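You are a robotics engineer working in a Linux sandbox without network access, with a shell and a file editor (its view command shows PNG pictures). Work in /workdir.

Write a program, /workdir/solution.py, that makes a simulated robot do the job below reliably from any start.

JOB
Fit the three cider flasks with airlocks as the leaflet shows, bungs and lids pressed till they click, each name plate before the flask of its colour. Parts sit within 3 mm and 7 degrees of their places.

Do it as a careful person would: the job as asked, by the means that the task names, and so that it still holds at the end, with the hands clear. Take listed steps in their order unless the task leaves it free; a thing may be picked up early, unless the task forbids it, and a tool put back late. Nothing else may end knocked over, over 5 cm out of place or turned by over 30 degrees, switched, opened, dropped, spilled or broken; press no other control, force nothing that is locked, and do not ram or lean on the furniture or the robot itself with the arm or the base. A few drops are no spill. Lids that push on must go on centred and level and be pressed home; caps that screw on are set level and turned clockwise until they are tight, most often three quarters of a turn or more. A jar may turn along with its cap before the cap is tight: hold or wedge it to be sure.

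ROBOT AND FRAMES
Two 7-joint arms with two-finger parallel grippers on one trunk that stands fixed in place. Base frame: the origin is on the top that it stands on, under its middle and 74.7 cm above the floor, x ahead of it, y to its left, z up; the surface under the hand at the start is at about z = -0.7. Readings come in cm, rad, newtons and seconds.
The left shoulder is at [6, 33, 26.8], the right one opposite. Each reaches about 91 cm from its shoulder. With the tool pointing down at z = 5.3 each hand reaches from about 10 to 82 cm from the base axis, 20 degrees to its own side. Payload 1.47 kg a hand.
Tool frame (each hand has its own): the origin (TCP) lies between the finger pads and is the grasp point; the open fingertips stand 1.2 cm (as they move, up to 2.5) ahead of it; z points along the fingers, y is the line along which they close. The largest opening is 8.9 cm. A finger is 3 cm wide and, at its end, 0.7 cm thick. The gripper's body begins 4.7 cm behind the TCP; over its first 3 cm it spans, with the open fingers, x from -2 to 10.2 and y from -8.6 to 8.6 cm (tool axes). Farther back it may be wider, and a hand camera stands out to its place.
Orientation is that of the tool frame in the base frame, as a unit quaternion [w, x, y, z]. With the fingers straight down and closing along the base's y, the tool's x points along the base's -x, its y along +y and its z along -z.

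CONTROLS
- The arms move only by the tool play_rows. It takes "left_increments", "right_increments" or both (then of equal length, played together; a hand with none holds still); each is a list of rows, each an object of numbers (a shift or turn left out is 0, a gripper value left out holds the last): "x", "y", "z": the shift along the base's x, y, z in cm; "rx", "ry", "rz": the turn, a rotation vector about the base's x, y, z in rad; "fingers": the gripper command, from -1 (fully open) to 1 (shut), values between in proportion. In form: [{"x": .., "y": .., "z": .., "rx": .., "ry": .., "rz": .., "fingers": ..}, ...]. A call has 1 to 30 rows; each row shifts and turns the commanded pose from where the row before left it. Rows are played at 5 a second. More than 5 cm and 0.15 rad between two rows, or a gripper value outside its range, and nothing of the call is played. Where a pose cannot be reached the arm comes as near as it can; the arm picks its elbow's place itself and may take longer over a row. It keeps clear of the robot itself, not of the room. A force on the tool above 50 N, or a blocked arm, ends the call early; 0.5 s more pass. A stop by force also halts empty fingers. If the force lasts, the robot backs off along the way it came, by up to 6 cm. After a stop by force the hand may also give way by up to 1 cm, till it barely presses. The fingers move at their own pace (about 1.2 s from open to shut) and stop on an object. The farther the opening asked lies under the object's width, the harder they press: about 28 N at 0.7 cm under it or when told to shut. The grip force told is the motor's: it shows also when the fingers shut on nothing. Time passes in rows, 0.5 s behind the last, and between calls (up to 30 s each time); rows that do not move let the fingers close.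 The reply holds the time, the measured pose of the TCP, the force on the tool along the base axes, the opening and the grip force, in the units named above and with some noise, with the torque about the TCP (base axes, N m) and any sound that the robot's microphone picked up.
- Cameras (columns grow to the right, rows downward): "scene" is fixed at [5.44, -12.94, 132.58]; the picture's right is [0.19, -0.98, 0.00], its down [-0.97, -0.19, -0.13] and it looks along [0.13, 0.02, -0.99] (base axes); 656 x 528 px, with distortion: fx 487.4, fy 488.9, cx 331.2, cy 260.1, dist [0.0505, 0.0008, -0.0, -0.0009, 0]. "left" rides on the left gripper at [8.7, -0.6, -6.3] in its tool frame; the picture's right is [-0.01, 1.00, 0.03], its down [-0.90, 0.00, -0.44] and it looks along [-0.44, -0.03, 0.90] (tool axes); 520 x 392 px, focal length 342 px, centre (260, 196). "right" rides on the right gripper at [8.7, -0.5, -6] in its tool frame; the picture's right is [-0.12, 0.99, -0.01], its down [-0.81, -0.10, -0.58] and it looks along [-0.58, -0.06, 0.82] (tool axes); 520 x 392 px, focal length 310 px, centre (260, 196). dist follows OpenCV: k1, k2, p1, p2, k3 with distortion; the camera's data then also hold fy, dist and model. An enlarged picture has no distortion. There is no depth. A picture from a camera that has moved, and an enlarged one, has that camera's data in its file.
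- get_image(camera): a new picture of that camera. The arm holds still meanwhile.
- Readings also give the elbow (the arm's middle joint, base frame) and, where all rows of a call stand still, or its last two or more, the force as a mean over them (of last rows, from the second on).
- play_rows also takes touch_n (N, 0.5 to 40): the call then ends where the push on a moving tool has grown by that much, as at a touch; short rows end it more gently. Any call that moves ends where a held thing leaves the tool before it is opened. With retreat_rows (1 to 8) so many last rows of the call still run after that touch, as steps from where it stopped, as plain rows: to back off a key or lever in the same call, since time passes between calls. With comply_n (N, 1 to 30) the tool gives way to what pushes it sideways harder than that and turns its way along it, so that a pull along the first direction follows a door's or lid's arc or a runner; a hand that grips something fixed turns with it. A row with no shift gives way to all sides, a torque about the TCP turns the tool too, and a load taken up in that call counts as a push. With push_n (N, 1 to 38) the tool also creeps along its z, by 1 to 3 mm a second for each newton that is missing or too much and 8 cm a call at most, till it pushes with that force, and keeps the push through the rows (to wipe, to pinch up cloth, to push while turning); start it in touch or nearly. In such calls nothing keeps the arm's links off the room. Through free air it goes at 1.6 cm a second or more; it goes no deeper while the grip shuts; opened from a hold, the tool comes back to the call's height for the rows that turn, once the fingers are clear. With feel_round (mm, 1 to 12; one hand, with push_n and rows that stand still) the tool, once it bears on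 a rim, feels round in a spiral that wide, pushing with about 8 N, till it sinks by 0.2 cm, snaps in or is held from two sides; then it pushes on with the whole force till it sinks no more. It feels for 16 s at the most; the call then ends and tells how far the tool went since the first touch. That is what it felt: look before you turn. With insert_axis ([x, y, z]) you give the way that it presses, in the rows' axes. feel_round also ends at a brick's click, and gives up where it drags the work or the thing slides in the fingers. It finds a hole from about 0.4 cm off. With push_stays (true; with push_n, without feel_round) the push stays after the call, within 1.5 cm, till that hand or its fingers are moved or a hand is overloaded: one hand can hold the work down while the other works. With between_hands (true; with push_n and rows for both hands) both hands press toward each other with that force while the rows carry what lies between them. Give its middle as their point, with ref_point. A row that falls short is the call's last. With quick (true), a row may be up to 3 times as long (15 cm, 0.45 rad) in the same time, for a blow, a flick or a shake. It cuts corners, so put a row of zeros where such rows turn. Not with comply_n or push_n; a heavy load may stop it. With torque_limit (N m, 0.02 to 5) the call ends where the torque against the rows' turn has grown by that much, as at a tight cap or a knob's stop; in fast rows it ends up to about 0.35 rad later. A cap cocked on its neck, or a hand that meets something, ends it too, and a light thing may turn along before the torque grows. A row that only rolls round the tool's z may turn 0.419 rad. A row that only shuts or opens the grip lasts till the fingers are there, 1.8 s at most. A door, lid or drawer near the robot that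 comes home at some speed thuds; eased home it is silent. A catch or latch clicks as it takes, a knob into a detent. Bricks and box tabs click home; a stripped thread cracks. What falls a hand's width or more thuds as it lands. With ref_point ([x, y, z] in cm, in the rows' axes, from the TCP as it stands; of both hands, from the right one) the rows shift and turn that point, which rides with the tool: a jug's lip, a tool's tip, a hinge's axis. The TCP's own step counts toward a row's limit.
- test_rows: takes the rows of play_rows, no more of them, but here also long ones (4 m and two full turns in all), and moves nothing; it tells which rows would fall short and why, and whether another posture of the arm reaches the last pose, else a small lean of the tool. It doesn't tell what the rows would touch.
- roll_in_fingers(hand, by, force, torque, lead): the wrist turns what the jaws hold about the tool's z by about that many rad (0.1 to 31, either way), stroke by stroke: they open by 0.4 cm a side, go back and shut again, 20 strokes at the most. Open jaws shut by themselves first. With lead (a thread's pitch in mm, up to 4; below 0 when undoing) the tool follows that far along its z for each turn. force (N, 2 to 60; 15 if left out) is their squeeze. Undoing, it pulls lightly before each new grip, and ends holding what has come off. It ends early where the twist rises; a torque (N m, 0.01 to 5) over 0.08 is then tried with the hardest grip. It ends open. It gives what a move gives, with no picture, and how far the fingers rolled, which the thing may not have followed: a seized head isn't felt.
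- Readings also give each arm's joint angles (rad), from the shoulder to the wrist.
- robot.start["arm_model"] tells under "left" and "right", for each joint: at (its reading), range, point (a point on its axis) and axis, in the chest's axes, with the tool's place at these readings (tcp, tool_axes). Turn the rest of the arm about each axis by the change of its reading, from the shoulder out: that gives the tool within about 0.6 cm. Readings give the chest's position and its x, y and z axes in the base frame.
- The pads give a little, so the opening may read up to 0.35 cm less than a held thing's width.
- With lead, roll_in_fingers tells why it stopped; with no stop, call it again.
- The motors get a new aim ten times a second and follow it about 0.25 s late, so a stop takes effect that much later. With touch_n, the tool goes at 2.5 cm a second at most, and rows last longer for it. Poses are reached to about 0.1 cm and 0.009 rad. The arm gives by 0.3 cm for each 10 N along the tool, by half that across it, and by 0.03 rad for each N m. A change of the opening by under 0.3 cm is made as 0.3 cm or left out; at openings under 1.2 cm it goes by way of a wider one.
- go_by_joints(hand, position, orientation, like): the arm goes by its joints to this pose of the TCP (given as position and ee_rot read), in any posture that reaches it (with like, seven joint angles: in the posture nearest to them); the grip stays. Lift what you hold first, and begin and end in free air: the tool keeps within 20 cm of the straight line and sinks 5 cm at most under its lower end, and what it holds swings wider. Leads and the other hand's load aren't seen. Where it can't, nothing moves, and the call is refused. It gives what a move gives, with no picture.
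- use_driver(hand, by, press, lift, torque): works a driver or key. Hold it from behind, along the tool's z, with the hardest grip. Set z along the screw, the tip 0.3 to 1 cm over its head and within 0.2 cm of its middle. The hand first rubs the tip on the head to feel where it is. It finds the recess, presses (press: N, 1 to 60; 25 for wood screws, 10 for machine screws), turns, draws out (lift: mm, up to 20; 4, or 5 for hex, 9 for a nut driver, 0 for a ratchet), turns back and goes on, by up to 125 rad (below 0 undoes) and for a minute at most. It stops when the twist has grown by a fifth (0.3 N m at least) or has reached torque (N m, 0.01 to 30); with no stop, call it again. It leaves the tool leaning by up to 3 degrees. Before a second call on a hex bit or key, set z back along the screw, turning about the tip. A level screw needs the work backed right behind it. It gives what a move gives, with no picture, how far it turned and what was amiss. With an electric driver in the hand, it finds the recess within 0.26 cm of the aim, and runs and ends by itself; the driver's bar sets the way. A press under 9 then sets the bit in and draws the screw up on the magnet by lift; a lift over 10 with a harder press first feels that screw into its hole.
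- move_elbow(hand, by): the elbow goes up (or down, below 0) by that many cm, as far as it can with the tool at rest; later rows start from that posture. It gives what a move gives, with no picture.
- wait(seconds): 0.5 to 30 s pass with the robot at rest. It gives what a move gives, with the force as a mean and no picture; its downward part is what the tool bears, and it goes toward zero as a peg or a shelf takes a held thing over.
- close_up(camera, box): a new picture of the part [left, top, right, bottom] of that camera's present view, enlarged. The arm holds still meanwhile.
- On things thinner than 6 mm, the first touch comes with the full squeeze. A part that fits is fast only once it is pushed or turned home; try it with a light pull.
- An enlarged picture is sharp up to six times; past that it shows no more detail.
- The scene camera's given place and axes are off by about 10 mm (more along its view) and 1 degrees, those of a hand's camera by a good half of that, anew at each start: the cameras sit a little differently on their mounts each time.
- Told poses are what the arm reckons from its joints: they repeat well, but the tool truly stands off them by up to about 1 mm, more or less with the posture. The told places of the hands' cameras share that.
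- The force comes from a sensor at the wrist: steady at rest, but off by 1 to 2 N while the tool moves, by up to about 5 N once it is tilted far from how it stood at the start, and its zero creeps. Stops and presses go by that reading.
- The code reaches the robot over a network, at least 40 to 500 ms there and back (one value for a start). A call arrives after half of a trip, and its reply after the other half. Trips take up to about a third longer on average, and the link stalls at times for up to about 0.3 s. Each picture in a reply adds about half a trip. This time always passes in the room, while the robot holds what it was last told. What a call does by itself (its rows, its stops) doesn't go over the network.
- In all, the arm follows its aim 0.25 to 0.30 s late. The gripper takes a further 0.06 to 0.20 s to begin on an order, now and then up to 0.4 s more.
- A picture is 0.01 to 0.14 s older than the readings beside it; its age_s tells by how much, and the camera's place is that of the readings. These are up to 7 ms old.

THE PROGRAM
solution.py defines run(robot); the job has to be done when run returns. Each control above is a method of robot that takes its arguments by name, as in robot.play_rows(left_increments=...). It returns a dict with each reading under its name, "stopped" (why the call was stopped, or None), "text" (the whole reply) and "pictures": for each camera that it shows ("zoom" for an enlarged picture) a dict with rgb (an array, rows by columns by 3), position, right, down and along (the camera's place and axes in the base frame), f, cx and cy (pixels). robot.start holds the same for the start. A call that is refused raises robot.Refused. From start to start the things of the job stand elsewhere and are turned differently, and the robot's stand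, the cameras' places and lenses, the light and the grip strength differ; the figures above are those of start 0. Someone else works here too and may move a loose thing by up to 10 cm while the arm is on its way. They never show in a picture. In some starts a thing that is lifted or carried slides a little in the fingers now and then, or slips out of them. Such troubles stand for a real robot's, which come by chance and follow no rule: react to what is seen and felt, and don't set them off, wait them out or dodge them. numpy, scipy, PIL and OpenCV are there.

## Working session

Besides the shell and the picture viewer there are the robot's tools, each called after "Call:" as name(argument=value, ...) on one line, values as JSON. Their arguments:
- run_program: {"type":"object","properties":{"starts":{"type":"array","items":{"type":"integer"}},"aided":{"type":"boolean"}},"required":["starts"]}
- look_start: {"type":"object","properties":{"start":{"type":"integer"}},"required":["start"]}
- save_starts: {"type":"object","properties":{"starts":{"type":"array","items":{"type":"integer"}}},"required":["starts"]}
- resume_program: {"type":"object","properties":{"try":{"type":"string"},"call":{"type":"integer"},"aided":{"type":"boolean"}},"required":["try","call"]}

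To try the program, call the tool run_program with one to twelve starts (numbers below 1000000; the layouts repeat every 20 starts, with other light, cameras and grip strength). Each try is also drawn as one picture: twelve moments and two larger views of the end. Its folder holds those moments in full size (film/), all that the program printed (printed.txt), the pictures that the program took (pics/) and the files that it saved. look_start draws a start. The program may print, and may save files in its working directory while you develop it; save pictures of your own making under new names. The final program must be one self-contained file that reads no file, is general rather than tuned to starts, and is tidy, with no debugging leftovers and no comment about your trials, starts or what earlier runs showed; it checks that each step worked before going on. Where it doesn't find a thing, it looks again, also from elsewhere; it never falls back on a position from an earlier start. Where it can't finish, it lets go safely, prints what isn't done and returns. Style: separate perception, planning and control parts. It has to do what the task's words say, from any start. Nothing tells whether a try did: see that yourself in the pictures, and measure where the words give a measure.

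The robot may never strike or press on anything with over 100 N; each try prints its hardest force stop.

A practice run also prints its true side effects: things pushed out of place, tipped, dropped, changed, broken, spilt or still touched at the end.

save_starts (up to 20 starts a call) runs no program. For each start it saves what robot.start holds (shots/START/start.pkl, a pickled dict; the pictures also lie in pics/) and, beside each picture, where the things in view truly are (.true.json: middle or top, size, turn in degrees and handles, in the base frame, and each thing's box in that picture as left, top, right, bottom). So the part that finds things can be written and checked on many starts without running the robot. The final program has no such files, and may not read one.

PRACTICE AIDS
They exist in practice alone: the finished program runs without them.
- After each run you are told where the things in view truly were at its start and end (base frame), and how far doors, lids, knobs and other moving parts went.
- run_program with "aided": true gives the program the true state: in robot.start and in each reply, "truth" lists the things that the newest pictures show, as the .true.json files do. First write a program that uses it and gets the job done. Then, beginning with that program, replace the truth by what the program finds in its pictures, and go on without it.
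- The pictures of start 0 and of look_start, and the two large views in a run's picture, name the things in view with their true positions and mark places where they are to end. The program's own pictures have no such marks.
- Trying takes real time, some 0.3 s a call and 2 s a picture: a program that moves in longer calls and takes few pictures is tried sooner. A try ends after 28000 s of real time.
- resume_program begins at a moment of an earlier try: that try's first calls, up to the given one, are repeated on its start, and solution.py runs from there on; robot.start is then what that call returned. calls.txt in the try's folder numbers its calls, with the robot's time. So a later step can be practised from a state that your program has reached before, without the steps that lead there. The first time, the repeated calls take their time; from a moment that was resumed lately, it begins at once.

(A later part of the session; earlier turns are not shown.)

```bash
cd /workdir; cat src/30_planning.py
```

```text
# ======================================================================================
# Planning: free space and the ways through it
# ======================================================================================

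CRUISE_LEVEL = 31.0  # over the table; nothing on it is taller, and all long moves stay above it
CRUISE_SLACK = 0.3  # how far from their limits the joints stay in long moves
WORK_SLACK = 0.12
LOOK_BACK = 9.5  # how far the hand stands off to see past its fingers
HAND_MARGIN = 0.25
LINK_MARGIN = 1.5
SELF_MARGIN = 2.5  # the robot stops an arm that comes nearer to itself
FAR = 5.0  # clearances are not told apart beyond this


def gaps(spheres, others):
    """The least distance between two sets of spheres, for each of many pairs of sets."""
    here, there = spheres[..., :3], others[..., :3]
    squares = (length(here) ** 2)[..., None] + (length(there) ** 2)[..., None, :]
    apart = np.sqrt(np.maximum(squares - 2 * here @ np.swapaxes(there, -1, -2), 0))
    return (apart - spheres[..., 3:] - others[..., None, :, 3]).min(axis=(-1, -2))


def lookout(arm, heading, pitch):
    """A high, compact posture, turned inward by heading, its camera tipped outward by pitch."""
    shoulder, elbow = -0.1, 1.0
    wrist = np.pi - shoulder - elbow - np.radians(pitch) + np.arcsin(arm.mount[0, 2])
    return np.array([np.radians(heading), shoulder, 0, elbow, 0, wrist, 0])


@dataclass(eq=False)
class Visit:
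    """A way down from cruise level: by a pose to look from, and one straight above the goal."""

    arm: Arm
    entry_posture: np.ndarray
    goal_posture: np.ndarray
    entry: np.ndarray
    look: np.ndarray
    above: np.ndarray
    goal: np.ndarray
    cost: float

    def moved(self, motion):
        return replace(self, look=motion @ self.look, above=motion @ self.above, goal=motion @ self.goal)


class Space:
    """The room that one arm has, with its fingers at one or more openings and perhaps a load."""

    def __init__(self, world, arm, other_arm, openings, load=None, ignore=()):
        self.arm, self.table, self.things = arm, world.table, world.things(but=ignore)
        self.hand = np.vstack([hand_spheres(opening, arm.mount) for opening in np.atleast_1d(openings)])
        self.load = np.pad(load.corners, ((0, 0), (0, 1))) if load else np.empty((0, 4))
        self.load = self.load[::1 + len(self.load) // 30]
        self.robot = np.vstack([MAST - (0, 0, 0, SELF_MARGIN - LINK_MARGIN), other_arm])
        self.things += [Thing(ARM_GUARD, thing.pose) for thing in self.things if thing.shape is ARM_FOOT]

    def from_things(self, spheres):
        centres, radii = spheres[..., :3].reshape(-1, 3), spheres[..., 3].ravel()
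        clear = np.full(len(centres), FAR)
        for thing in self.things:
            near = np.flatnonzero(length(centres - thing.middle) < thing.radius + radii + FAR)
            if len(near):
                clear[near] = np.minimum(clear[near], thing.distance(centres[near]) - radii[near])
        return clear.reshape(spheres.shape[:-1]).min(axis=-1, initial=FAR)

    def height(self, spheres):
        return (spheres[..., 2] - spheres[..., 3]).min(axis=-1) - self.table

    def hand_room(self, tools):
        """The clearance that the hand has to spare at each tool pose."""
        hand = carried_spheres(tools, self.hand)
        return np.minimum(self.from_things(hand) - HAND_MARGIN, FAR * self.height(hand))

    def laden_hand(self, tools):
        return carried_spheres(tools, np.vstack([self.hand, self.load]))

    def laden_room(self, tools):
        return self.from_things(self.laden_hand(tools)) - HAND_MARGIN

    def arm_room(self, postures):
        """The clearance that the links have to spare, and the whole arm from the robot itself."""
        links, hand = self.arm.link_spheres(postures), self.laden_hand(self.arm.tool_at(postures))
        joints = np.concatenate([[joint] * len(row) for joint, row in LINKS])
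        moving = links[:, joints > 0]
        own = np.min([gaps(hand, links[:, joints < 5]), gaps(links[:, joints > 3], links[:, joints < 2]),
                      gaps(hand, self.robot), gaps(moving, self.robot)], axis=0)
        return np.minimum(own - SELF_MARGIN, np.minimum(self.from_things(moving), self.height(moving)) - LINK_MARGIN)

    def cruise_room(self, postures):
        """As arm_room, for a hand and forearm that also have to stay above the cruise level."""
        forearm = self.arm.link_spheres(postures)[:, -11:]
        outer = np.concatenate([self.laden_hand(self.arm.tool_at(postures)), forearm], axis=1)
        return np.min([self.arm_room(postures) - 1.0, self.from_things(outer) - LINK_MARGIN,
                       self.height(outer) - CRUISE_LEVEL], axis=0)

    def effort(self, postures, start):
        """How awkward each posture is, and how far from a start."""
        travel = np.abs(postures - start) @ (0.25, 0.15, 0.25, 0.1, 0.2, 0.1, 0.08)
        twist = 0.3 * np.abs(postures[:, [2, 4]]).sum(axis=1) + 3 * ramp(postures[:, 1], -0.7, -1.4)
        strain = ramp(self.arm.slack(postures), 0.7, 0.0) + 2 * ramp(postures[:, 3], 1.0, 0.4)
        return travel + twist + strain + sum(4 * ramp(length(postures - bad), 0.9, 0.3) for bad in self.arm.shunned)

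    def stand_offs(self, tools, distance):
        """For each tool pose, one farther back along the fingers, swerving if need be, and the room on the way."""
        backs, room = tools.copy(), np.full(len(tools), -FAR)
        for swerve in (0, 0.3 * Y, -0.3 * Y, 0.4 * X, -0.4 * X):
            tight = np.flatnonzero(room < 0.5)
            if len(tight):
                ends = tools[tight] @ shifted(distance * (swerve - Z))
                gained = self.laden_room(np.linspace(tools[tight], ends, 6)[1:]).min(axis=0)
                better = gained > room[tight] + 0.1
                backs[tight[better]], room[tight[better]] = ends[better], gained[better]
        return backs, room

    def visit(self, tools, lift, start):
        """The easiest visit to any of some tool poses, or None."""
        tools = tools[self.hand_room(tools) > 0]
        if not len(tools):
            return None
        aboves = shifted(lift * Z) @ tools
        looks, room = self.stand_offs(aboves, LOOK_BACK - lift)
        room = np.minimum(room, self.hand_room(np.linspace(tools, aboves, 3)).min(axis=0))
        free = np.flatnonzero(room > 0)
        postures, index = self.arm.solve(tools[free], swivels=16)
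        index = free[index]
        costs = self.effort(postures, start) + ramp(room, 1.0, 0.0)[index]
        order = np.argsort(costs)[:150]
        order = order[(self.arm.slack(postures[order]) > WORK_SLACK) & (self.arm_room(postures[order]) > 0)]
        for _ in range(min(len(order), 6)):
            best, which = order[0], index[order[0]]
            way_out = self.way_out(postures[best], tools[which], aboves[which], looks[which])
            if way_out:
                entry, posture = way_out
                cost = (costs[best] + self.effort(posture[None], start)[0]) / 2
                return Visit(self.arm, posture, postures[best], entry, looks[which], aboves[which], tools[which], cost)
            order = order[length(postures[order] - postures[best]) > 0.5]
            if not len(order):
                break
        return None

    def followed(self, posture, poses):
        """The posture at the end of a row of tool poses, if the arm has room all along it."""
        postures = self.arm.follow(posture, poses)
        if postures is None or self.arm.slack(postures).min() < WORK_SLACK or self.arm_room(postures).min() < 0:
            return None
        return postures[-1] if np.abs(np.diff([posture, *postures], axis=0)).max() < 0.4 else None

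    def way_out(self, posture, goal, above, look):
        """A tool pose at cruise level that straight moves lead to from a goal, and the posture there."""
        posture = self.followed(posture, straight_line(goal, above, 3.0) + straight_line(above, look, 3.0))
        if posture is None:
            return None
        outward = unit((look[:3, 3] - self.arm.shoulder) * (1, 1, 0))
        rise = max(CRUISE_LEVEL + 1.0 - self.height(self.laden_hand(look)), 0.0)
        for out, aside in ((0, 0), (-10, 0), (12, 0), (-20, 0), (22, 0), (8, 20), (8, -20), (-8, 28), (-8, -28)):
            entry = shifted(out * outward + aside * np.cross(Z, outward) + rise * Z) @ look
            poses = np.array(straight_line(look, entry, 3.0))
            if self.laden_room(poses).min() > HAND_MARGIN:
                end = self.followed(posture, poses)
                if end is not None and self.cruises(end[None])[0]:
                    return entry, end
        return None

    def at_ease(self, postures):
        """Whether each posture keeps well away from the joints' limits and from a stretched elbow."""
        return (self.arm.slack(postures) > CRUISE_SLACK) & (postures[..., 1] > -1.1) & (postures[..., 3] > 0.75)

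    def cruises(self, postures):
        """Whether each posture is fit to begin or end a long move."""
        return self.at_ease(postures) & (self.cruise_room(postures) > 0)

    def viewpoints(self, target, direction, distance, upward=np.zeros(3)):
        """Postures at cruise level, best first, from which the camera sees a target.

        They are near the wanted direction and distance, with the picture's top towards upward.
        """
        dome = [np.cos(lean) * Z + np.sin(lean) * level_direction(full_circle(10)) for lean in (0.2, 0.5, 0.8)]
        rays = np.vstack([unit(direction + 1e-3), *dome])
        eyes = target + distance * np.vstack([rays, 1.25 * rays])
        blocked = np.any([thing.hides(target, eyes) & (thing.distance(target[None]) > 1) for thing in self.things], 0)
        x, y, z = unit(target - eyes).T
        aimed = shifted(eyes) @ turned(Z, np.arctan2(y, x)) @ turned(Y, np.arccos(z))
        cameras = (aimed[:, None] @ turned(Z, full_circle(12))).reshape(-1, 4, 4)
        tools = cameras @ inverse(self.arm.mount)
        astray = 5 * length(rays - rays[0])
        costs = np.repeat(np.concatenate([astray, astray + 0.6]) + 3 * blocked, 12)
        costs += cameras[:, :3, 1] @ upward + 2 * ramp(tools[:, 2, 2], -0.7, 0.0)
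        costs += 10 * (self.height(self.laden_hand(tools)) < CRUISE_LEVEL)
        postures, index = self.arm.solve(tools, swivels=8)
        postures = postures[np.argsort(costs[index] + self.effort(postures, self.arm.posture))[:400]]
        postures = postures[self.cruises(postures)]
        eyes = (self.arm.tool_at(postures) @ self.arm.mount)[:, :3, 3]
        sights = np.insert(np.linspace(eyes, target, 12, axis=1)[:, 3:], 3, 4.0, axis=2)
        hidden = np.minimum(gaps(sights, self.arm.link_spheres(postures)), gaps(sights, self.robot)) < 0
        return postures[np.argsort(hidden, kind="stable")]

    def routes(self, start, goal):
        """Rows of postures from start to goal with free joint motions between them, the most direct first."""
        needed = min(0.0, self.cruise_room(np.array([start, goal])).min() - 0.2)
        chance = np.random.default_rng(0)
        middle, tucked = (start + goal) / 2, lookout(self.arm, 0, -15)
        tucked[[0, 6]] = middle[[0, 6]]
        detours = [tucked + spread * chance.normal(size=7) for spread in np.linspace(0, 0.6, 40)]
        for vias in [[], [(middle + tucked) / 2]] + [[via] for via in detours if self.at_ease(via)]:
            legs = list(itertools.pairwise([start, *vias, goal]))
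            sweeps = [np.linspace(a, b, 2 + int(np.abs(b - a).max() / 0.08)) for a, b in legs]
            if all(self.cruise_room(sweep).min() >= needed for sweep in sweeps):
                yield [stop for a, b in legs for stop in self.stops(a, b)]

    def stops(self, start, goal):
        """Cuts a joint motion into pieces in which the tool stays near the straight line."""
        shares = np.linspace(0, 1, 9)
        for count in range(1, 8):
            stops = np.linspace(start, goal, count + 1)
            track = self.arm.tool_at(np.linspace(stops[:-1], stops[1:], len(shares)))[..., :3, 3]
            chord = track[0] + shares[:, None, None] * (track[-1] - track[0])
            sag = np.minimum(track[0], track[-1])[:, 2] - track[..., 2]
            if length(track - chord).max() < 14 and sag.max() < 3:
                break
        return list(stops[1:])


def parking(world, arm):
    """The lookout that is turned as far outward as the wall allows."""
    postures = np.array([lookout(arm, heading, -15) for heading in range(50, -81, -10)])
    room = Space(world, arm, MAST, FULL_OPENING).cruise_room(postures)
    best = np.argmax(np.minimum(room, 0))
    return postures[best + np.cumprod(room[best + 1:] > 0).sum()]


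def working_space(world, arms, arm, openings, **details):
    """The room that an arm has while the other one is parked."""
    other = arms[arm is arms[0]]
    return Space(world, arm, other.spheres(other.parking), openings, **details)


# ======================================================================================
# Planning: grasps and transfers
# ======================================================================================

PICK_PLAY = 1.3  # how much wider than a part the fingers open to come down on it
PLACE_PLAY = 0.7  # and to leave it
LOWEST_GRIP = 0.3  # how near to the table they come


@dataclass(eq=False)
class Grasp:
    """A tool pose in the frame of a part, and the part's width there."""

    pose: np.ndarray
    width: float
    cost: float


@dataclass(eq=False)
class Transfer:
    """How one arm takes a part to its seat or, if there is none, to another place on the bench."""

    part: Thing
    grasp: Grasp
    pick: Visit
    place: Visit
    seat: Thing = None

    @property
    def cost(self):
        return self.grasp.cost + self.pick.cost + self.place.cost


def fingertip_place(grip, scale, lean, reach):
    """Where in a part's xz plane the fingertips come, so that no corner of them is more than reach past its axis."""
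    x, z = PAD_WIDTH * (2 * lean / np.pi - 0.5) - grip.aside, grip.low * scale
    if reach < FAR:
        x = min(x, reach - PAD_WIDTH * np.cos(lean))
        z = max(z + min(x, 0) * np.tan(lean), LOWEST_GRIP)
    return np.array([x, 0, z]) + PAD_WIDTH / 2 * np.array([np.cos(lean), 0, np.sin(lean)])


def grasps(part):
    """Ways to hold a part, the tool leaning about the line along which it closes; the easiest come first.

    They come from the part's top, unless it stands on that.
    """
    kind, found = part.shape, []
    frame, grips, reaches, widest = np.eye(4), kind.grips, [FAR], kind.solids[0].corners
    if not is_upright(part):
        grips = [grip for grip in grips if grip.width > 0.95 * np.ptp(widest[:, 0])]
        reaches = [widest[:, 1].max() * part.scale - HAND_MARGIN]
    if part.pose[2, 2] < -0.5:
        frame = shifted(kind.height * part.scale * Z) @ turned(X, np.pi)
        grips = [Grip(grips[0].width, kind.height - widest[:, 2].max() + LOWEST_GRIP, np.pi / 2)]
    elif 0.6 < reaches[0] < FAR:
        reaches.append(0.6)
    tilts = np.radians(np.linspace(-90, 90, 13 if kind.is_round else 25))
    for grip, tilt, reach in itertools.product(grips, tilts, reaches):
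        lean, width = abs(tilt), grip.width * part.scale
        tip = fingertip_place(grip, part.scale, lean, reach) * (np.sign(tilt), 1, 1)
        pose = turned(Z, grip.spin) @ shifted(tip) @ turned(Y, np.pi - tilt) @ shifted(-fingertip(width) * Z)
        cost = 0.5 * lean + 1.2 * lean ** 2 + max(tilt, 0) + grip.cost + (reach < reaches[0])
        found.append(Grasp(frame @ pose, width, cost))
    return sorted(found, key=lambda grasp: grasp.cost)


def spun(part):
    """The poses that all put a part in the same place; in one of them its y is level."""
    if not part.shape.is_round:
        return part.pose @ turned(Z, full_circle(2))
    return part.pose @ turned(Z, np.arctan2(part.pose[2, 1], part.pose[2, 0]) + full_circle(24))


def nearest_spin(part, other):
    """Of the poses that put a part in the same place, the one nearest to the pose of another."""
    relative = inverse(part.pose) @ other.pose
    spin = np.arctan2(relative[1, 0] - relative[0, 1], relative[0, 0] + relative[1, 1])
    return part.pose @ turned(Z, spin if part.shape.is_round else np.pi * np.round(spin / np.pi))


def free_spots(world, arms):
    """Roomy places on the bench within easy reach, the best first."""
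    spots = world.bench_grid(4.0).reshape(-1, 3)
    room = np.min([thing.distance(spots) for thing in world.things()] + [length(spots) - 10], axis=0)
    reaches = np.array([length((spots - arm.shoulder)[:, :2]) for arm in arms])
    awkward = ramp(reaches, 60, 85) + ramp(reaches, 35, 15)
    costs = awkward.mean(axis=0) + 2 * awkward.min(axis=0)
    costs += 3 * ramp(room, 14, 4) + length(spots - world.rack.middle) / 60
    for _ in range(8):
        best = spots[np.argmin(costs + 100 * (room < 6))]
        costs[length(spots - best) < 12] = np.inf
        yield best


def bench_visits(world, arms, opening, height):
    """Visits that bring upright fingers to a height over free places on the bench."""
    upright = turned(Z, full_circle(12)) @ turned(Y, np.pi)
    for spot in free_spots(world, arms):
        tools = shifted(spot + (height + fingertip(opening)) * Z) @ upright
        for arm in sorted(arms, key=lambda arm: length(arm.shoulder - world.rack.middle)):
            if visit := working_space(world, arms, arm, opening).visit(tools, 1.0, arm.posture):
                yield visit


class Planner:
    """Plans how one part is moved."""

    def __init__(self, world, arms, part):
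        self.world, self.arms, self.part = world, arms, part
        self.holds = [(arm, grasp) for grasp in grasps(part) for arm in arms]
        self.pick_here = cache(lambda arm, grasp: self.pick(arm, grasp, spun(part)))

    def visit(self, arm, grasp, poses, play, lift, start):
        load = replace(self.part, pose=inverse(grasp.pose))
        space = working_space(self.world, self.arms, arm, (grasp.width, grasp.width + play), load=load, ignore=[self.part])
        return space.visit(poses @ grasp.pose, lift, start)

    def pick(self, arm, grasp, poses):
        on_table = self.part.corners[:, 2].min() < self.world.table + 1 and self.part.shape.is_round
        return self.visit(arm, grasp, poses, PICK_PLAY, 0.8 + (0 if on_table else self.part.shape.depth), arm.posture)

    def place(self, arm, grasp, poses, start):
        return self.visit(arm, grasp, poses, PLACE_PLAY, self.part.shape.depth + 1.3, start)

    def transfer(self, poses):
        """The easiest way to take the part to any of some poses in one grasp, or None."""
        best = None
        for arm, grasp in self.holds:
            if best and grasp.cost + 1.0 > best.cost:
                break
            pick = self.pick_here(arm, grasp)
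            place = pick and self.place(arm, grasp, poses, pick.entry_posture)
            if place and (not best or grasp.cost + pick.cost + place.cost < best.cost):
                best = Transfer(self.part, grasp, pick, place)
        return best

    def to_seat(self, seat):
        transfer = self.transfer(shifted(seat.shape.let_go * Z) @ spun(seat))
        return transfer and replace(transfer, seat=seat)

    def seating_grasps(self, seat):
        """The easiest few arms and grasps with which the part could be put into a seat."""
        poses = shifted(seat.shape.let_go * Z) @ spun(seat)
        able = ((arm, grasp) for grasp in grasps(seat) for arm in self.arms if self.place(arm, grasp, poses, arm.posture))
        return list(itertools.islice(able, 3))

    def to_bench(self, attitude, onward):
        """A transfer that rests the part on the bench so that one of some arms and grasps can take it on, or None."""
        if not any(self.pick_here(arm, grasp) for arm, grasp in self.holds):
            return None
        rested = resting(self.part.shape, self.part.scale, attitude, 0.0)
        for spot in free_spots(self.world.without(self.part), self.arms):
            poses = shifted(spot) @ turned(Z, full_circle(12)) @ rested.pose
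            handy = [any(self.pick(arm, grasp, pose[None]) for arm, grasp in onward) for pose in poses]
            if any(handy) and (transfer := self.transfer(np.vstack([spun(replace(rested, pose=pose))[::2] for pose in poses[handy]]))):
                return transfer
        return None

    def towards(self, seat):
        """The first transfer on the part's way to a seat: it is stood up or, failing that, laid on its side."""
        kind, onward = seat.shape, self.seating_grasps(seat)
        lying = resting(kind, seat.scale, turned(Y if kind.is_round else -X, np.radians(kind.tilts[0])), 0.0)
        righting = [grasp for grasp in grasps(lying) if 0.4 < -grasp.pose[2, 2] < 0.8]
        return onward and (self.to_bench(np.eye(4), onward)
                           or self.to_bench(lying.pose, list(itertools.product(self.arms, righting))))


def next_transfer(world, arms, seat):
    """What to move next so as to fill a seat: a part for it, straight or by way of the bench, or a part in its way."""
    def plans():
        yield from (Planner(world, arms, part).to_seat(seat) for part in parts)
        yield from (Planner(world, arms, part).towards(seat) for part in parts)
        for part, other in itertools.product(parts, world.parts(*AIRLOCK)):
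            if other is not part and length(other.middle - [part.middle, seat.middle]).min() < 15:
                unhindered = Planner(world.without(other), arms, part)
                if unhindered.to_seat(seat) or unhindered.towards(seat):
                    yield Planner(world, arms, other).to_bench(np.eye(4), [(arm, grasps(other)[0]) for arm in arms])

    parts = sorted(world.parts(seat.shape), key=lambda part: world.rack.to_local(part.middle)[0])
    parts = [part for part in parts if length(part.middle - seat.middle) < 4] or parts
    return next(filter(None, plans()), None)
```

```bash
cd /workdir; cat src/15_robot.py src/28_near.py
```

```text
# ======================================================================================
# Models: the robot
# ======================================================================================

FULL_OPENING = 8.88
PAD_WIDTH = 3.1


def beads(start, end, radius, count):
    """A row of spheres, each a centre and a radius."""
    return np.column_stack([np.linspace(start, end, count), np.full(count, radius)])


# The links of the right arm, pointing straight up, from its shoulder; each with the joint before it.
# The left arm is its mirror image.
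LINKS = (
    (0, beads((0, 0, -8), (0, 0, -4), 5.2, 2)),
    (0, beads((0, 0, 0), (0, 0, 0), 6.2, 1)),
    (0, beads((0, 3.5, -3.5), (0, 3.5, -3.5), 5.0, 1)),
    (1, beads((0, 6.5, 0), (0, 7.5, 9), 5.0, 3)),
    (1, beads((0, 4.5, 12), (0, 0, 18), 5.0, 3)),
    (2, beads((0.5, 0, 23), (5.25, 1, 29.3), 4.9, 3)),
    (3, beads((5.25, -3, 29.3), (5.25, -7, 29.3), 4.9, 2)),
    (3, beads((1, -7, 32), (-2.5, -2, 41), 4.9, 3)),
    (4, beads((-2.5, 0, 45), (-2.5, 0, 49), 4.5, 2)),
    (4, beads((-2.5, -4, 54), (-2.5, -6, 63.5), 4.0, 3)),
    (5, beads((-2.5, -2, 63.5), (-2.5, 1, 63.5), 4.4, 2)),
    (5, beads((-10.1, 0, 62), (-10.1, 0, 71), 4.4, 4)),
)
MAST = np.vstack([beads((-2, 0, 14), (-14, 0, 72), 3.0, 16), beads((-14, 0, 80), (-14, 0, 80), 8.5, 1)])
MAST_FOOT = Shape("foot of the mast", [drum(11.2, (-1, 4.0)), drum(9.0, (4.0, 9.0)),
                                       box((-16.0, 7.5), around(0, 5.6), (8.2, 11.4))])
ARM_FOOT = Shape("foot of an arm", [box((-9.6, 8.3), around(0, 13.4), (-1, 0)), drum(12.6, (0, 1.6)),
                                    drum(9.8, (1.6, 17.0)), box((-11.0, 0), around(0, 5.0), (0, 8.0))])
# The robot lets no hand come nearer to the foot of an arm than this.
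ARM_GUARD = Shape("guard", [drum(13.5, (-1, 10.5), x=1.9), drum(14.8, (-1, 19.0))])


def finger_swing(opening):
    """The angle of the parallel links that carry a finger."""
    return np.arcsin((opening / 2 - 0.9) / 5.5)


def fingertip(opening):
    """How far the fingertips stand ahead of the TCP."""
    return 5.5 * np.cos(finger_swing(opening)) - 3.0


def finger_shape(opening):
    """The two fingers in the tool frame."""
    half, tip = opening / 2, fingertip(opening)
    solids = []
    for side in (-1, 1):
        solids.append(box(around(0, PAD_WIDTH), (side * half, side * (half + 0.7)), (tip - 4.6, tip)))
        solids.append(box(around(0, 1.8), (side * (half + 0.1), side * (half + 1.35)), (tip - 5.4, tip - 0.9)))
    return Shape("fingers", solids)


def hand_spheres(opening, mount):
    """Spheres that cover the gripper and its camera, in the tool frame."""
    half, tip, swing = opening / 2, fingertip(opening), finger_swing(opening) + 0.5
    knuckle = np.array([0, 3.5 + 4.7 * np.sin(swing), 4.7 * np.cos(swing) - 9.1])
    side = np.vstack(
        [beads((x, half + 0.35, tip - 0.35), (x, half + 0.35, tip - 4.2), 0.37, 5) for x in (-1.2, 1.2)]
        + [beads((0, half + 0.35, tip - 0.35), (0, half + 0.35, tip - 0.35), 0.37, 1),
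           beads((0, half + 0.7, tip - 1.5), (0, half + 0.7, tip - 3.5), 0.7, 3),
           beads((0, half + 1.1, tip - 4.6), (0, half + 2.6, tip - 6.1), 0.9, 2),
           beads(knuckle, (0, 3.5, -9.1), 0.8, 4),
           beads((0, 2.6, -7.2), (0, 2.6, -9.5), 2.6, 2)])
    lens = carried(mount, (0, 0, -2.3))
    return np.vstack([side, side * (1, -1, 1, 1),
                      beads((0, 0, -7.0), (0, 0, -7.0), 2.5, 1),
                      beads((0, 0, -11.5), (0, 0, -17), 4.2, 3),
                      beads((-3.7, 0, -9.5), (-3.7, 0, -10.3), 2.1, 2),
                      beads(lens, lens, 2.5, 1),
                      beads((4.5, 0, -11.7), (7.5, 0, -9.8), 0.9, 3)])


def carried_spheres(pose, spheres):
    centres = carried(pose, spheres[:, :3])
    return np.concatenate([centres, np.broadcast_to(spheres[:, 3:], centres.shape[:-1] + (1,))], axis=-1)


def camera_pose(picture):
    return from_axes([picture["right"], picture["down"], picture["along"]], picture["position"])


class Arm:
    """The kinematics of an arm, its camera's mount and its latest readings."""

    def __init__(self, side, start):
        self.side = side
        self.read(start)
        model, chest = start["arm_model"][side], np.array(start["chest position"])
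        self.lowest, self.highest = np.transpose(model["range"])
        undone, axes, pivots = np.eye(4), [], []
        for point, axis, angle in zip(model["point"], model["axis"], model["at"]):
            pivots.append(carried(undone, chest + point))
            axes.append(unit(undone[:3, :3] @ axis))
            undone = shifted(pivots[-1]) @ turned(axes[-1], -angle) @ shifted(-pivots[-1]) @ undone
        self.axes, self.pivots, self.shoulder = np.array(axes), np.array(pivots), pivots[0]
        self.senses = np.sign(self.axes.sum(axis=1))
        self.upright_tool = undone @ from_axes(model["tool_axes"], chest + model["tcp"])
        self.twists = np.zeros((7, 4, 4))
        self.twists[:, :3, :3] = np.cross(np.eye(3), self.axes[:, None])
        self.twists[:, :3, 3] = np.cross(self.pivots, self.axes)
        self.mount = inverse(self.tool) @ camera_pose(start["pictures"][side])
        self.mount_error = np.eye(4)
        self.parking = self.posture
        self.shunned = []  # postures in which a step has lately failed
        self.way_back = []  # the tool poses by which it has come down from cruise level
        self.load = None  # the part in its fingers, in the tool frame

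    def read(self, reply):
        w, x, y, z = reply[f"{self.side}_ee_rot"]
        turn = Rotation.from_quat([x, y, z, w]).as_rotvec()
        self.tool = shifted(reply[f"{self.side}_position"]) @ turned(turn)
        self.posture = np.array(reply[f"{self.side}_joint angles"])
        self.opening = float(np.clip(reply[f"{self.side}_gripper_width"], 0, FULL_OPENING))
        self.is_gripping = reply[f"{self.side}_gripper_force"] > 4 and self.opening > 0.3

    @property
    def heading(self):
        """How far inward the hand stands from straight ahead of the shoulder, in degrees."""
        x, y, _ = self.tool[:3, 3] - self.shoulder
        return np.degrees(np.arctan2(y, x)) * self.senses[0]

    def frames(self, postures):
        """How each link is displaced from where it is when the arm points straight up."""
        angles = np.asarray(postures)[..., None, None]
        frames = np.eye(4) + np.sin(angles) * self.twists + (1 - np.cos(angles)) * (self.twists @ self.twists)
        for joint in range(1, 7):
            frames[..., joint, :, :] = frames[..., joint - 1, :, :] @ frames[..., joint, :, :]
        return frames

    def tool_at(self, postures):
        return self.frames(postures)[..., 6, :, :] @ self.upright_tool

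    def link_spheres(self, postures):
        frames = self.frames(postures) @ shifted(self.shoulder)
        mirror = (1, self.senses[0], 1, 1)
        return np.concatenate([carried_spheres(frames[..., joint, :, :], row * mirror) for joint, row in LINKS], -2)

    def spheres(self, posture):
        hand = carried_spheres(self.tool_at(posture), hand_spheres(self.opening, self.mount))
        return np.vstack([self.link_spheres(posture), hand])

    def slack(self, postures):
        """How far the joint nearest to the end of its range is from it."""
        return np.minimum(postures - self.lowest, self.highest - postures).min(axis=-1)

    def follow(self, posture, poses):
        """The postures of least joint motion along tool poses, or None if one is out of reach."""
        postures = []
        for pose in poses:
            for _ in range(8):
                frames = self.frames(posture)
                tool = frames[6] @ self.upright_tool
                shift, turn = difference(tool, pose)
                error = np.concatenate([shift / 30, turn])
                if length(error) < 2e-3:
                    break
                axes = np.einsum("jab,jb->ja", frames[:, :3, :3], self.axes)
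                pivots = np.einsum("jab,jb->ja", frames[:, :3, :3], self.pivots) + frames[:, :3, 3]
                rates = np.hstack([np.cross(axes, tool[:3, 3] - pivots) / 30, axes])
                step = rates @ np.linalg.solve(rates.T @ rates + 1e-3 * np.eye(6), error)
                posture = posture + step / max(1.0, np.abs(step).max() / 0.15)
            else:
                return None
            postures.append(posture)
        return np.array(postures)

    def solve(self, poses, swivels=24):
        """Postures that reach tool poses, each with the index of its pose.

        The last joint is sampled; the other six then follow in closed form.
        """
        upper, fore = self.pivots[3] - self.shoulder, self.pivots[4] - self.pivots[3]
        hands = np.asarray(poses) @ inverse(self.upright_tool)
        x, y, _ = (carried(inverse(hands), self.shoulder) - self.pivots[6]).T
        index, swivel, wrist_side, shoulder_side = (
            grid.ravel() for grid in np.meshgrid(np.arange(len(hands)), full_circle(swivels), (-1, 1), (-1, 1)))
        q7 = swivel - np.arctan2(y, x)[index]
        wrists = hands[index] @ shifted(self.pivots[6]) @ turned(Z, -q7) @ shifted(-self.pivots[6])
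        span = carried(wrists, self.pivots[4]) - self.shoulder
        bend = (length(span) ** 2 - upper @ upper - fore @ fore) / (2 * length(upper) * length(fore))
        q4 = np.arctan2(upper[0], upper[2]) - np.arctan2(fore[0], fore[2]) + np.arccos(np.clip(bend, -1, 1))
        in_forearm = carried(turned(Y, -q4), upper) + fore
        x, y, z = np.einsum("nba,nb->an", wrists[:, :3, :3], span)
        lean = in_forearm[:, 2] / np.hypot(x, z)
        q6 = wrist_side * np.arccos(np.clip(lean, -1, 1)) - np.arctan2(x, z)
        q5 = np.arctan2(0, in_forearm[:, 0]) - np.arctan2(y, x * np.cos(q6) + z * np.sin(q6))
        rest = wrists @ turned(Y, -q6) @ turned(Z, -q5) @ turned(Y, -q4)
        q1 = np.arctan2(shoulder_side * rest[:, 1, 2], shoulder_side * rest[:, 0, 2])
        q2 = shoulder_side * np.arccos(np.clip(rest[:, 2, 2], -1, 1))
        q3 = np.arctan2(shoulder_side * rest[:, 2, 1], -shoulder_side * rest[:, 2, 0])
        postures = wrapped(np.column_stack([q1, q2, q3, q4, q5, q6, q7]) * self.senses)
        valid = (np.abs(bend) < 1) & (np.abs(lean) < 1) & (self.slack(postures) > 0)
        return postures[valid], index[valid]


# ======================================================================================
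# Perception: close looks
# ======================================================================================


def second_thoughts(part, like, view, world):
    """A part and its likeness, or another account of it that fits a close view clearly better."""
    rivals = dict(accounts(part.shape, part.middle, [view], world))
    askew, askew_like = propped_up([part, *rivals], [view], world)
    best = max([(part, 1.15 * like), *rivals.items(), (askew, askew_like / 1.15)], key=lambda pair: pair[1])[0]
    return best, likeness(best, [view], world)


def follow_up(world, view, wanted):
    """Corrects a wanted part and the things near it by a fresh view, and forgets those that are gone."""
    colour_chances(view, world)
    for thing in sorted(world.loose, key=view.zoom, reverse=True):
        needed = 0.25 if thing is wanted else 0.7
        if view.zoom(thing) > 10 and share_shown(thing, [view], world.screens()) > needed:
            is_part = thing.shape in KINDS
            can_turn = not (is_part and thing.shape.is_round and abs(thing.pose[2, 2]) > 0.8)
            seen, score = best_fit([thing], [view], world.screens(), sliding(0.4, 0.25 / thing.radius * can_turn))
            seen = right_way_round(seen, [view]) if thing is wanted else seen
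            score = likeness(seen, [view], world) if is_part else score
            if thing is wanted and score < SURE_LIKENESS:
                seen, score = second_thoughts(seen, score, view, world.without(thing))
            if score < LEAST_LIKENESS:
                world.lose(thing)
            elif is_part:
                thing.pose = seen.pose


def find_held(part, view):
    """A part in the fingers, which may have slid or swung from where it was taken.

    One view tells little along its line of sight, so the simplest account that fits is preferred.
    """
    x, y, z = view.tool[:3, :3].T
    across = unit(np.cross(y, part.middle - view.eye))
    steady, score = best_fit([part], [view], (), freedom([0.15 * across, 0.1 * y], 0.002 * np.eye(3)))
    slid, slid_score = best_fit([part], [view], (), freedom([0.6 * x, 0.1 * y, 0.6 * z], 0.002 * np.eye(3)))
    swung, swung_score = best_fit([part, slid], [view], (), freedom([0.6 * x, 0.1 * y, 0.6 * z], [0.2 * y]))
    if swung_score > 1.2 * max(score, slid_score):
        return swung
    return slid if slid_score > 1.2 * score or abs((steady.middle - part.middle) @ across) > 0.2 else steady


def assembly(world):
    """The rack and what has been fitted to it, as one thing."""
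    solids, marks = list(RACK.solids), list(RACK.marks)
    for (kind, flask) in world.fitted:
        frame = shifted((FLASK_XS[flask], *kind.seat))
        solids += [replace(solid, frame=frame @ solid.frame, spacing=solid.spacing * (kind is not BELL)) for solid in kind.solids]
        marks += [carried_edges(frame, mark) for mark in kind.marks if kind is not BELL]
    return replace(world.rack, shape=Shape("assembly", solids, marks))


def find_seated(seat, view, world):
    """The part that a view shows at or next to a seat, or None."""
    colour_chances(view, world)
    offset = rack_offset(view, world, [seat])
    part, _ = best_fit([replace(seat, pose=offset @ seat.pose)], [view], world.screens(), sliding(0.25))
    return replace(part, pose=inverse(offset) @ part.pose) if likeness(part, [view], world) > LEAST_LIKENESS else None


def rack_offset(view, world, screens):
    """The motion that takes the rack from where it is thought to be to where a view shows it."""
    whole = assembly(world)
    return fit(whole, [view], screens, freedom(0.2 * np.eye(3), 0.004 * np.eye(3))).pose @ inverse(whole.pose)
```

```bash
cd /workdir; cat src/27_parts.py; cat dev/tr.sh; cat dev/rec.py
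```

```text
# ======================================================================================
# Perception: finding the parts
# ======================================================================================

LEAST_LIKENESS = 0.2
GOOD_LIKENESS = 0.38
SURE_LIKENESS = 0.52
MOUTH_DARKNESS = 0.5  # how much darker than its rim the mouth of a bell is at least


def on_bench(view, world):
    """The pixels that show where a part can lie, or one that is not known yet."""
    rays = view.rays
    spots = view.eye + rays * ((world.table + 1 - view.eye[2]) / np.minimum(rays[..., 2:], -0.05))
    inside = world.over_bench(spots)
    tall = [thing for thing in world.screens() if thing.shape not in (BLOCK, REST, RACK)]
    return inside & view.uncovered([*tall, replace(world.rack, shape=Shape("flasks", RACK.solids[1:]))])


def colour_chances(view, world):
    """For each kind, the chance that a pixel has its colour and not that of the wood or of anything else."""
    def odds(tint, spread):
        return np.exp(-0.5 * length((tints - np.float32(tint)) / np.float32(spread)) ** 2)

    if not view.chances:
        tints, bench = view.tints, on_bench(view, world)
        wood = np.median(tints[bench] if bench.mean() > 0.02 else tints.reshape(-1, 3), axis=0)
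        against = odds(wood, (0.07, 0.1, 0.45)) + 0.02
        view.chances = {kind: 1 - against / (against + odds(kind.tint + wood * Z, kind.tint_spread)) for kind in KINDS}
    return view.chances


def likeness(part, views, world):
    """How well the views agree with a part's edges and colour, from 0 to 1."""
    inside, beside = [[0.0]], [[0.0]]
    for view in views:
        chances, seen = colour_chances(view, world)[part.shape], view.uncovered([])
        rim = int(view.zoom(part)) + 2
        inside.append(chances[seen & view.silhouette([part])])
        beside.append(chances[seen & view.silhouette([part], rim) & ~view.silhouette([part], 1)])
    colour = np.concatenate(inside).mean() * ramp(np.concatenate(beside).mean(), 1.1, 0.3)
    return support(part, views, world.things()) * np.sqrt(colour)


def likely_spots(kind, views, masks, world):
    """Places over the bench where the views show a patch of a kind's colour."""
    frame, cells = shifted(MAP_CORNER + (world.table + 0.6 * kind.height) * Z), tuple(2 * MAP_SIZE)
    patches, weights = [], []
    for view, mask in zip(views, masks):
        plan = view.seen_from_above(colour_chances(view, world)[kind] * mask, frame, cells, 0.5)
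        patches.append(np.maximum(cv2.GaussianBlur(plan, (0, 0), 3.0) - 1.5 * cv2.blur(plan, (25, 25)), 0))
        weights.append(view.seen_from_above(mask, frame, cells, 0.5))
    scores = mean_of_views(patches, weights) + 0.3 * np.max(patches, axis=0) - 0.04
    return [carried(frame, (column / 2, row / 2, 0)) for row, column in peaks_of(scores, 12, 9)]


def attitudes(kind):
    """The ways in which a part can rest, in groups that differ in tilt; the upright ones come first."""
    if not kind.is_round:
        return [turned(Z, full_circle(9) / 2), turned(Z, full_circle(3) / 4) @ turned(X, -np.pi / 2)]
    return [turned(Z, full_circle(10 if tilt % 180 else 1)) @ turned(X, -np.radians(tilt)) for tilt in (0, *kind.tilts)]


def best_views(thing, views, world, share=0.6):
    """The three sharpest views that show a good share of a thing."""
    views = sorted(views, key=lambda view: -view.zoom(thing))
    showing = (view for view in views
               if view.shows(thing.corners).any() and share_shown(thing, [view], world.things()) > share)
    return list(itertools.islice(showing, 3))


def name_upright(plate, views):
    """A fallen plate, turned about its middle so that its name reads the right way up."""
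    face = np.mgrid[-1.9:2:0.1, 0:1, -1.9:2:0.1].reshape(3, -1).T
    ink = np.zeros(len(face))
    for view in views:
        points = plate.to_world(face + plate.shape.middle + np.copysign(0.4, plate.to_local(view.eye)[1]) * Y)
        colours = sampled(view.rgb, view.project(points)[None])[0]
        ink += length(colours - np.median(colours, axis=0))
    spins = turned(Y, full_circle(4))
    heights = face @ spins[:, :3, 2].T + plate.shape.middle[2]
    return turned_over(plate, spins[np.argmax(ink @ ramp(np.abs(heights - NAME_HEIGHT), 0.9, 0.3))])


def mouth_at_foot(bell, views):
    """A bell, turned end for end if that puts its foot where the views show its dark mouth."""
    rings, evidence = np.multiply.outer((0.4, 1.1), level_direction(full_circle(16))), 0.0
    for view in views:
        facing = unit(view.eye - bell.middle) @ bell.pose[:3, 2]
        colours = sampled(view.rgb, view.project(bell.to_world(rings + BELL.height * (facing > 0) * Z)))
        middle, rim = np.median(tints_of(colours)[..., 2], axis=1)
        evidence += facing * ramp(abs(facing), 0.2, 0.5) * (rim - middle - MOUTH_DARKNESS)
    return turned_over(bell, turned(X, np.pi)) if evidence > 0 else bell


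def right_way_round(part, views):
    """Settles which end of a part is which, where its outline does not tell."""
    if part.shape is BELL:
        return mouth_at_foot(part, views)
    return part if part.shape.is_round or is_upright(part) else name_upright(part, views)


def accounts(kind, spot, views, world):
    """For each tilt at which a part can rest, the one that best fits the views near a spot, and its likeness."""
    size = world.rack.scale
    views = best_views(resting(kind, size, np.eye(4), world.floor_at(spot), spot), views, world)
    for group in attitudes(kind) if views else ():
        in_block = not kind.is_round and group[0, 2, 2] > 0.5
        floors = {world.table + BLOCK_FLOOR} if in_block else {world.table, world.floor_at(spot)}
        guesses = [resting(kind, size, attitude, floor, spot) for attitude in group for floor in floors]
        part, _ = best_fit(guesses, views, world.things(), sliding(0.9, 0.2 if len(group) > 1 else 0.0))
        if share_shown(part, views, world.things()) > 0.5:
            part = right_way_round(part, views)
            yield part, likeness(part, views, world)


def propped_up(guesses, views, world):
    """The best account of a part that lies askew on something or leans against it, and its likeness.

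    Its height is left as guessed unless there are several views.
    """
    rise = 0.8 * (len(views) > 1)
    raised = [replace(guess, pose=shifted(height * Z) @ guess.pose) for guess in guesses for height in {0, 2 * rise}]
    part, _ = best_fit(raised, views, world.things(), freedom([0.8 * X, 0.8 * Y, rise * Z], 0.25 * np.eye(3)))
    part = right_way_round(part, views)
    return part, likeness(part, views, world) * (part.corners[:, 2].min() > world.table - 0.4)


def part_at(kind, spot, views, world):
    """The part of a kind that the views show near a spot, and its likeness.

    In doubt it stands upright, unless something has gone missing nearby.
    """
    may_have_fallen = any(length(spot - loss) < 20 for loss in world.losses)
    best, score, guesses = None, 0.0, []
    for part, like in accounts(kind, spot, views, world):
        guesses.append(part)
        if like > (1.3 if best and is_upright(best) and not may_have_fallen else 1.0) * score:
            best, score = part, like
        if score > SURE_LIKENESS and not may_have_fallen:
            break
    if may_have_fallen and LEAST_LIKENESS / 2 < score < SURE_LIKENESS:
        views = best_views(best, views, world)
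        part, like = propped_up(guesses, views, world) if len(views) > 1 else (None, 0.0)
        if like > max(1.3 * score, GOOD_LIKENESS):
            return part, like
    return best, score


def parts_at_seats(kind, views, world):
    """The parts of a kind that lie on seats over which something has been lost, each with its likeness."""
    found = {}
    for flask in range(len(FLASK_XS)):
        seat = world.seat(kind, flask)
        if (kind, flask) not in world.fitted and any(length((seat.middle - loss)[:2]) < 6 for loss in world.losses):
            if seen := best_views(seat, views, world, 0.4):
                part, like = propped_up([seat], seen, world)
                found |= {part: like} if like > LEAST_LIKENESS else {}
    return found


def explained(part, others, views):
    """Whether most of what the views show of a part is accounted for by others."""
    bodies = [view.silhouette([part]) for view in views]
    shared = sum((body & view.silhouette(others)).sum() for body, view in zip(bodies, views))
    return shared >= 0.45 * np.sum(bodies)


def find_parts(kinds, views, world):
    """The parts of some kinds that the views show besides the known ones, each with its likeness, the surest first."""
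    masks = [on_bench(view, world) for view in views]
    found, kept = {}, {}
    for kind in sorted(kinds, key=lambda kind: (not kind.is_round, kind is CUP)):
        found |= parts_at_seats(kind, views, world)
        for spot in likely_spots(kind, views, masks, world):
            if not any(like > SURE_LIKENESS and length(part.middle - spot) < 2.5 for part, like in found.items()):
                part, like = part_at(kind, spot, views, world)
                if like > LEAST_LIKENESS:
                    found[part] = like
    for part in sorted(found, key=found.get, reverse=True):
        if not explained(part, [*kept, *world.parts(*KINDS)], best_views(part, views, world, 0.4)):
            kept[part] = found[part]
    return kept


def furniture_guesses(shape, views, world):
    """Poses in which the leaflet, the block or the rest might stand."""
    size, screens = world.rack.scale, world.screens()
    if shape is BLOCK:
        return [Thing(BLOCK, shifted((world.table - plate.pose[2, 3]) * Z) @ plate.pose @ shifted(slot * size * X), size)
                for plate in world.parts(*PLATES) if is_upright(plate) for slot in BLOCK_SLOTS]
    masks = [view.uncovered(screens) for view in views]
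    if shape is LEAFLET:
        model = resting(LEAFLET, 1.0, world.rack.pose, world.table)
        guesses = outline_matches(model, views, masks, np.radians(np.arange(-30, 31, 3)))
    else:
        models = [resting(REST, size, turned(X, roll), world.table) for roll in (0, np.pi / 2)]
        guesses = itertools.chain(*zip(*(outline_matches(model, views, masks) for model in models)))
    return [guess for guess in guesses if world.over_bench(0.7 * guess.corners + 0.3 * guess.middle).all()][:10]


def find_furniture(shape, views, world):
    """The best match for the leaflet, the block or the rest, with its likeness; a single sight counts less."""
    found = {}
    for guess in furniture_guesses(shape, views, world):
        if seen := best_views(guess, views, world, 0.3 if shape is LEAFLET else 0.5):
            thing, score = best_fit([guess], seen, world.screens(), sliding(1.2, 0.05, 0.1, 0.04 * (shape is LEAFLET)), 1.5)
            if all(other.distance(thing.corners).min() > -1 and thing.distance(other.corners).min() > -1 for other in world.screens()):
                found[thing] = score * (0.7 if shape is LEAFLET or len(seen) == 1 else 1.0)
    return dict(sorted(found.items(), key=lambda pair: -pair[1])[:1])


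def take_stock(world, views):
    """Adds to the world what the views surely show. Returns the doubtful things, the likeliest first."""
    found = {}
    for shapes in ([LEAFLET], KINDS, [BLOCK], [REST]):
        if wanted := [shape for shape in shapes if world.missing(shape)]:
            found |= find_parts(wanted, views, world) if shapes is KINDS else find_furniture(*wanted, views, world)
            world.admit([thing for thing, like in found.items() if like > GOOD_LIKENESS])
    return [thing for thing in sorted(found, key=found.get, reverse=True) if found[thing] <= GOOD_LIKENESS]


#!/bin/bash
# dev/tr.sh RUN [from-call] [to-call]: compact trace
grep -v "joints off\|take_stock views.*doubt \[\] *$" /workdir/runs/$1*/printed.txt | awk -v a=${2:-0} -v b=${3:-99999} '{ if ($1 ~ /^[0-9]+$/) c=$1; if (c>=a && c<=b) print }' | sed 's/ q\[.*//; s/ losses.*//; s/  */ /g; s/\[(.*array.*//; s/ clicks [0-9]//; s/share /s/; s/like /l/; s/next_transfer ====//; s/name plate//' | cut -c1-170
import pickle, time, numpy as np, cv2
def watchdog(sec):
    import signal, faulthandler
    def h(*a): raise KeyboardInterrupt('watchdog')
    try: signal.signal(signal.SIGALRM,h); signal.alarm(int(sec))
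    except ValueError: pass
    faulthandler.dump_traceback_later(sec+60,exit=True,file=open('watchdog.txt','w'))
class Rec:
    """records every call and reply"""
    def __init__(s,r):
        s.r=r; s.start=r.start; s.Refused=r.Refused; s.calls=[]; s.last=r.start; s.log=[]; s.wall=0; s.t0=time.time(); s.resumed=None
        if r.start.get('t',1)>0.5:
            s.resumed=R=pickle.load(open('/workdir/tmp/resume.pkl','rb')); s.calls=[('old',{},'')]*R['call']
            s.start={**R['start'],**s.wait(seconds=0.5)}; s.start['pictures']={c:s.get_image(camera=c)['pictures'][c] for c in('left','right')}
    def __getattr__(s,n):
        def f(**k):
            t=time.time()
            try: r=getattr(s.r,n)(**k)
            except s.Refused as e:
                print('  # refused',n,e); s.calls.append((n,k,str(e))); raise
            finally: s.wall+=time.time()-t
            s.calls.append((n,k,r))
            if 'left_position' in r: s.last=r
            if n=='go_by_joints':
                q=np.array(r[k['hand']+'_joint angles'])
                if abs(q-k['like']).max()>0.12 or r['stopped']: print('  # joints off',len(s.calls),k['hand'],np.round(k['like'],2),q.round(2),r['stopped'])
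            if n=='play_rows' and r['stopped'] and 'as was asked' not in r['stopped']: print('  # stop',len(s.calls),r['stopped'][:150])
            if r.get('heard'): print('  # heard',len(s.calls),r['heard'])
            for p in (r.get('pictures') or {}).values():
                s.log.append(dict(cam=k['camera'],tag=f'c{len(s.calls)}',pic=p,state={a:b for a,b in s.last.items() if a not in('pictures','text')},truth=r.get('truth')))
            return r
        return f
    def save(s):
        print(f'  # calls {len(s.calls)} pics {len(s.log)} sim {s.last["t"]:.0f} robot wall {s.wall:.0f} own {time.time()-s.t0-s.wall:.0f}')
        pickle.dump(dict(start=s.start,log=s.log,calls=s.calls,worlds=s.__dict__.get('worlds')),open('log.pkl','wb'))
```

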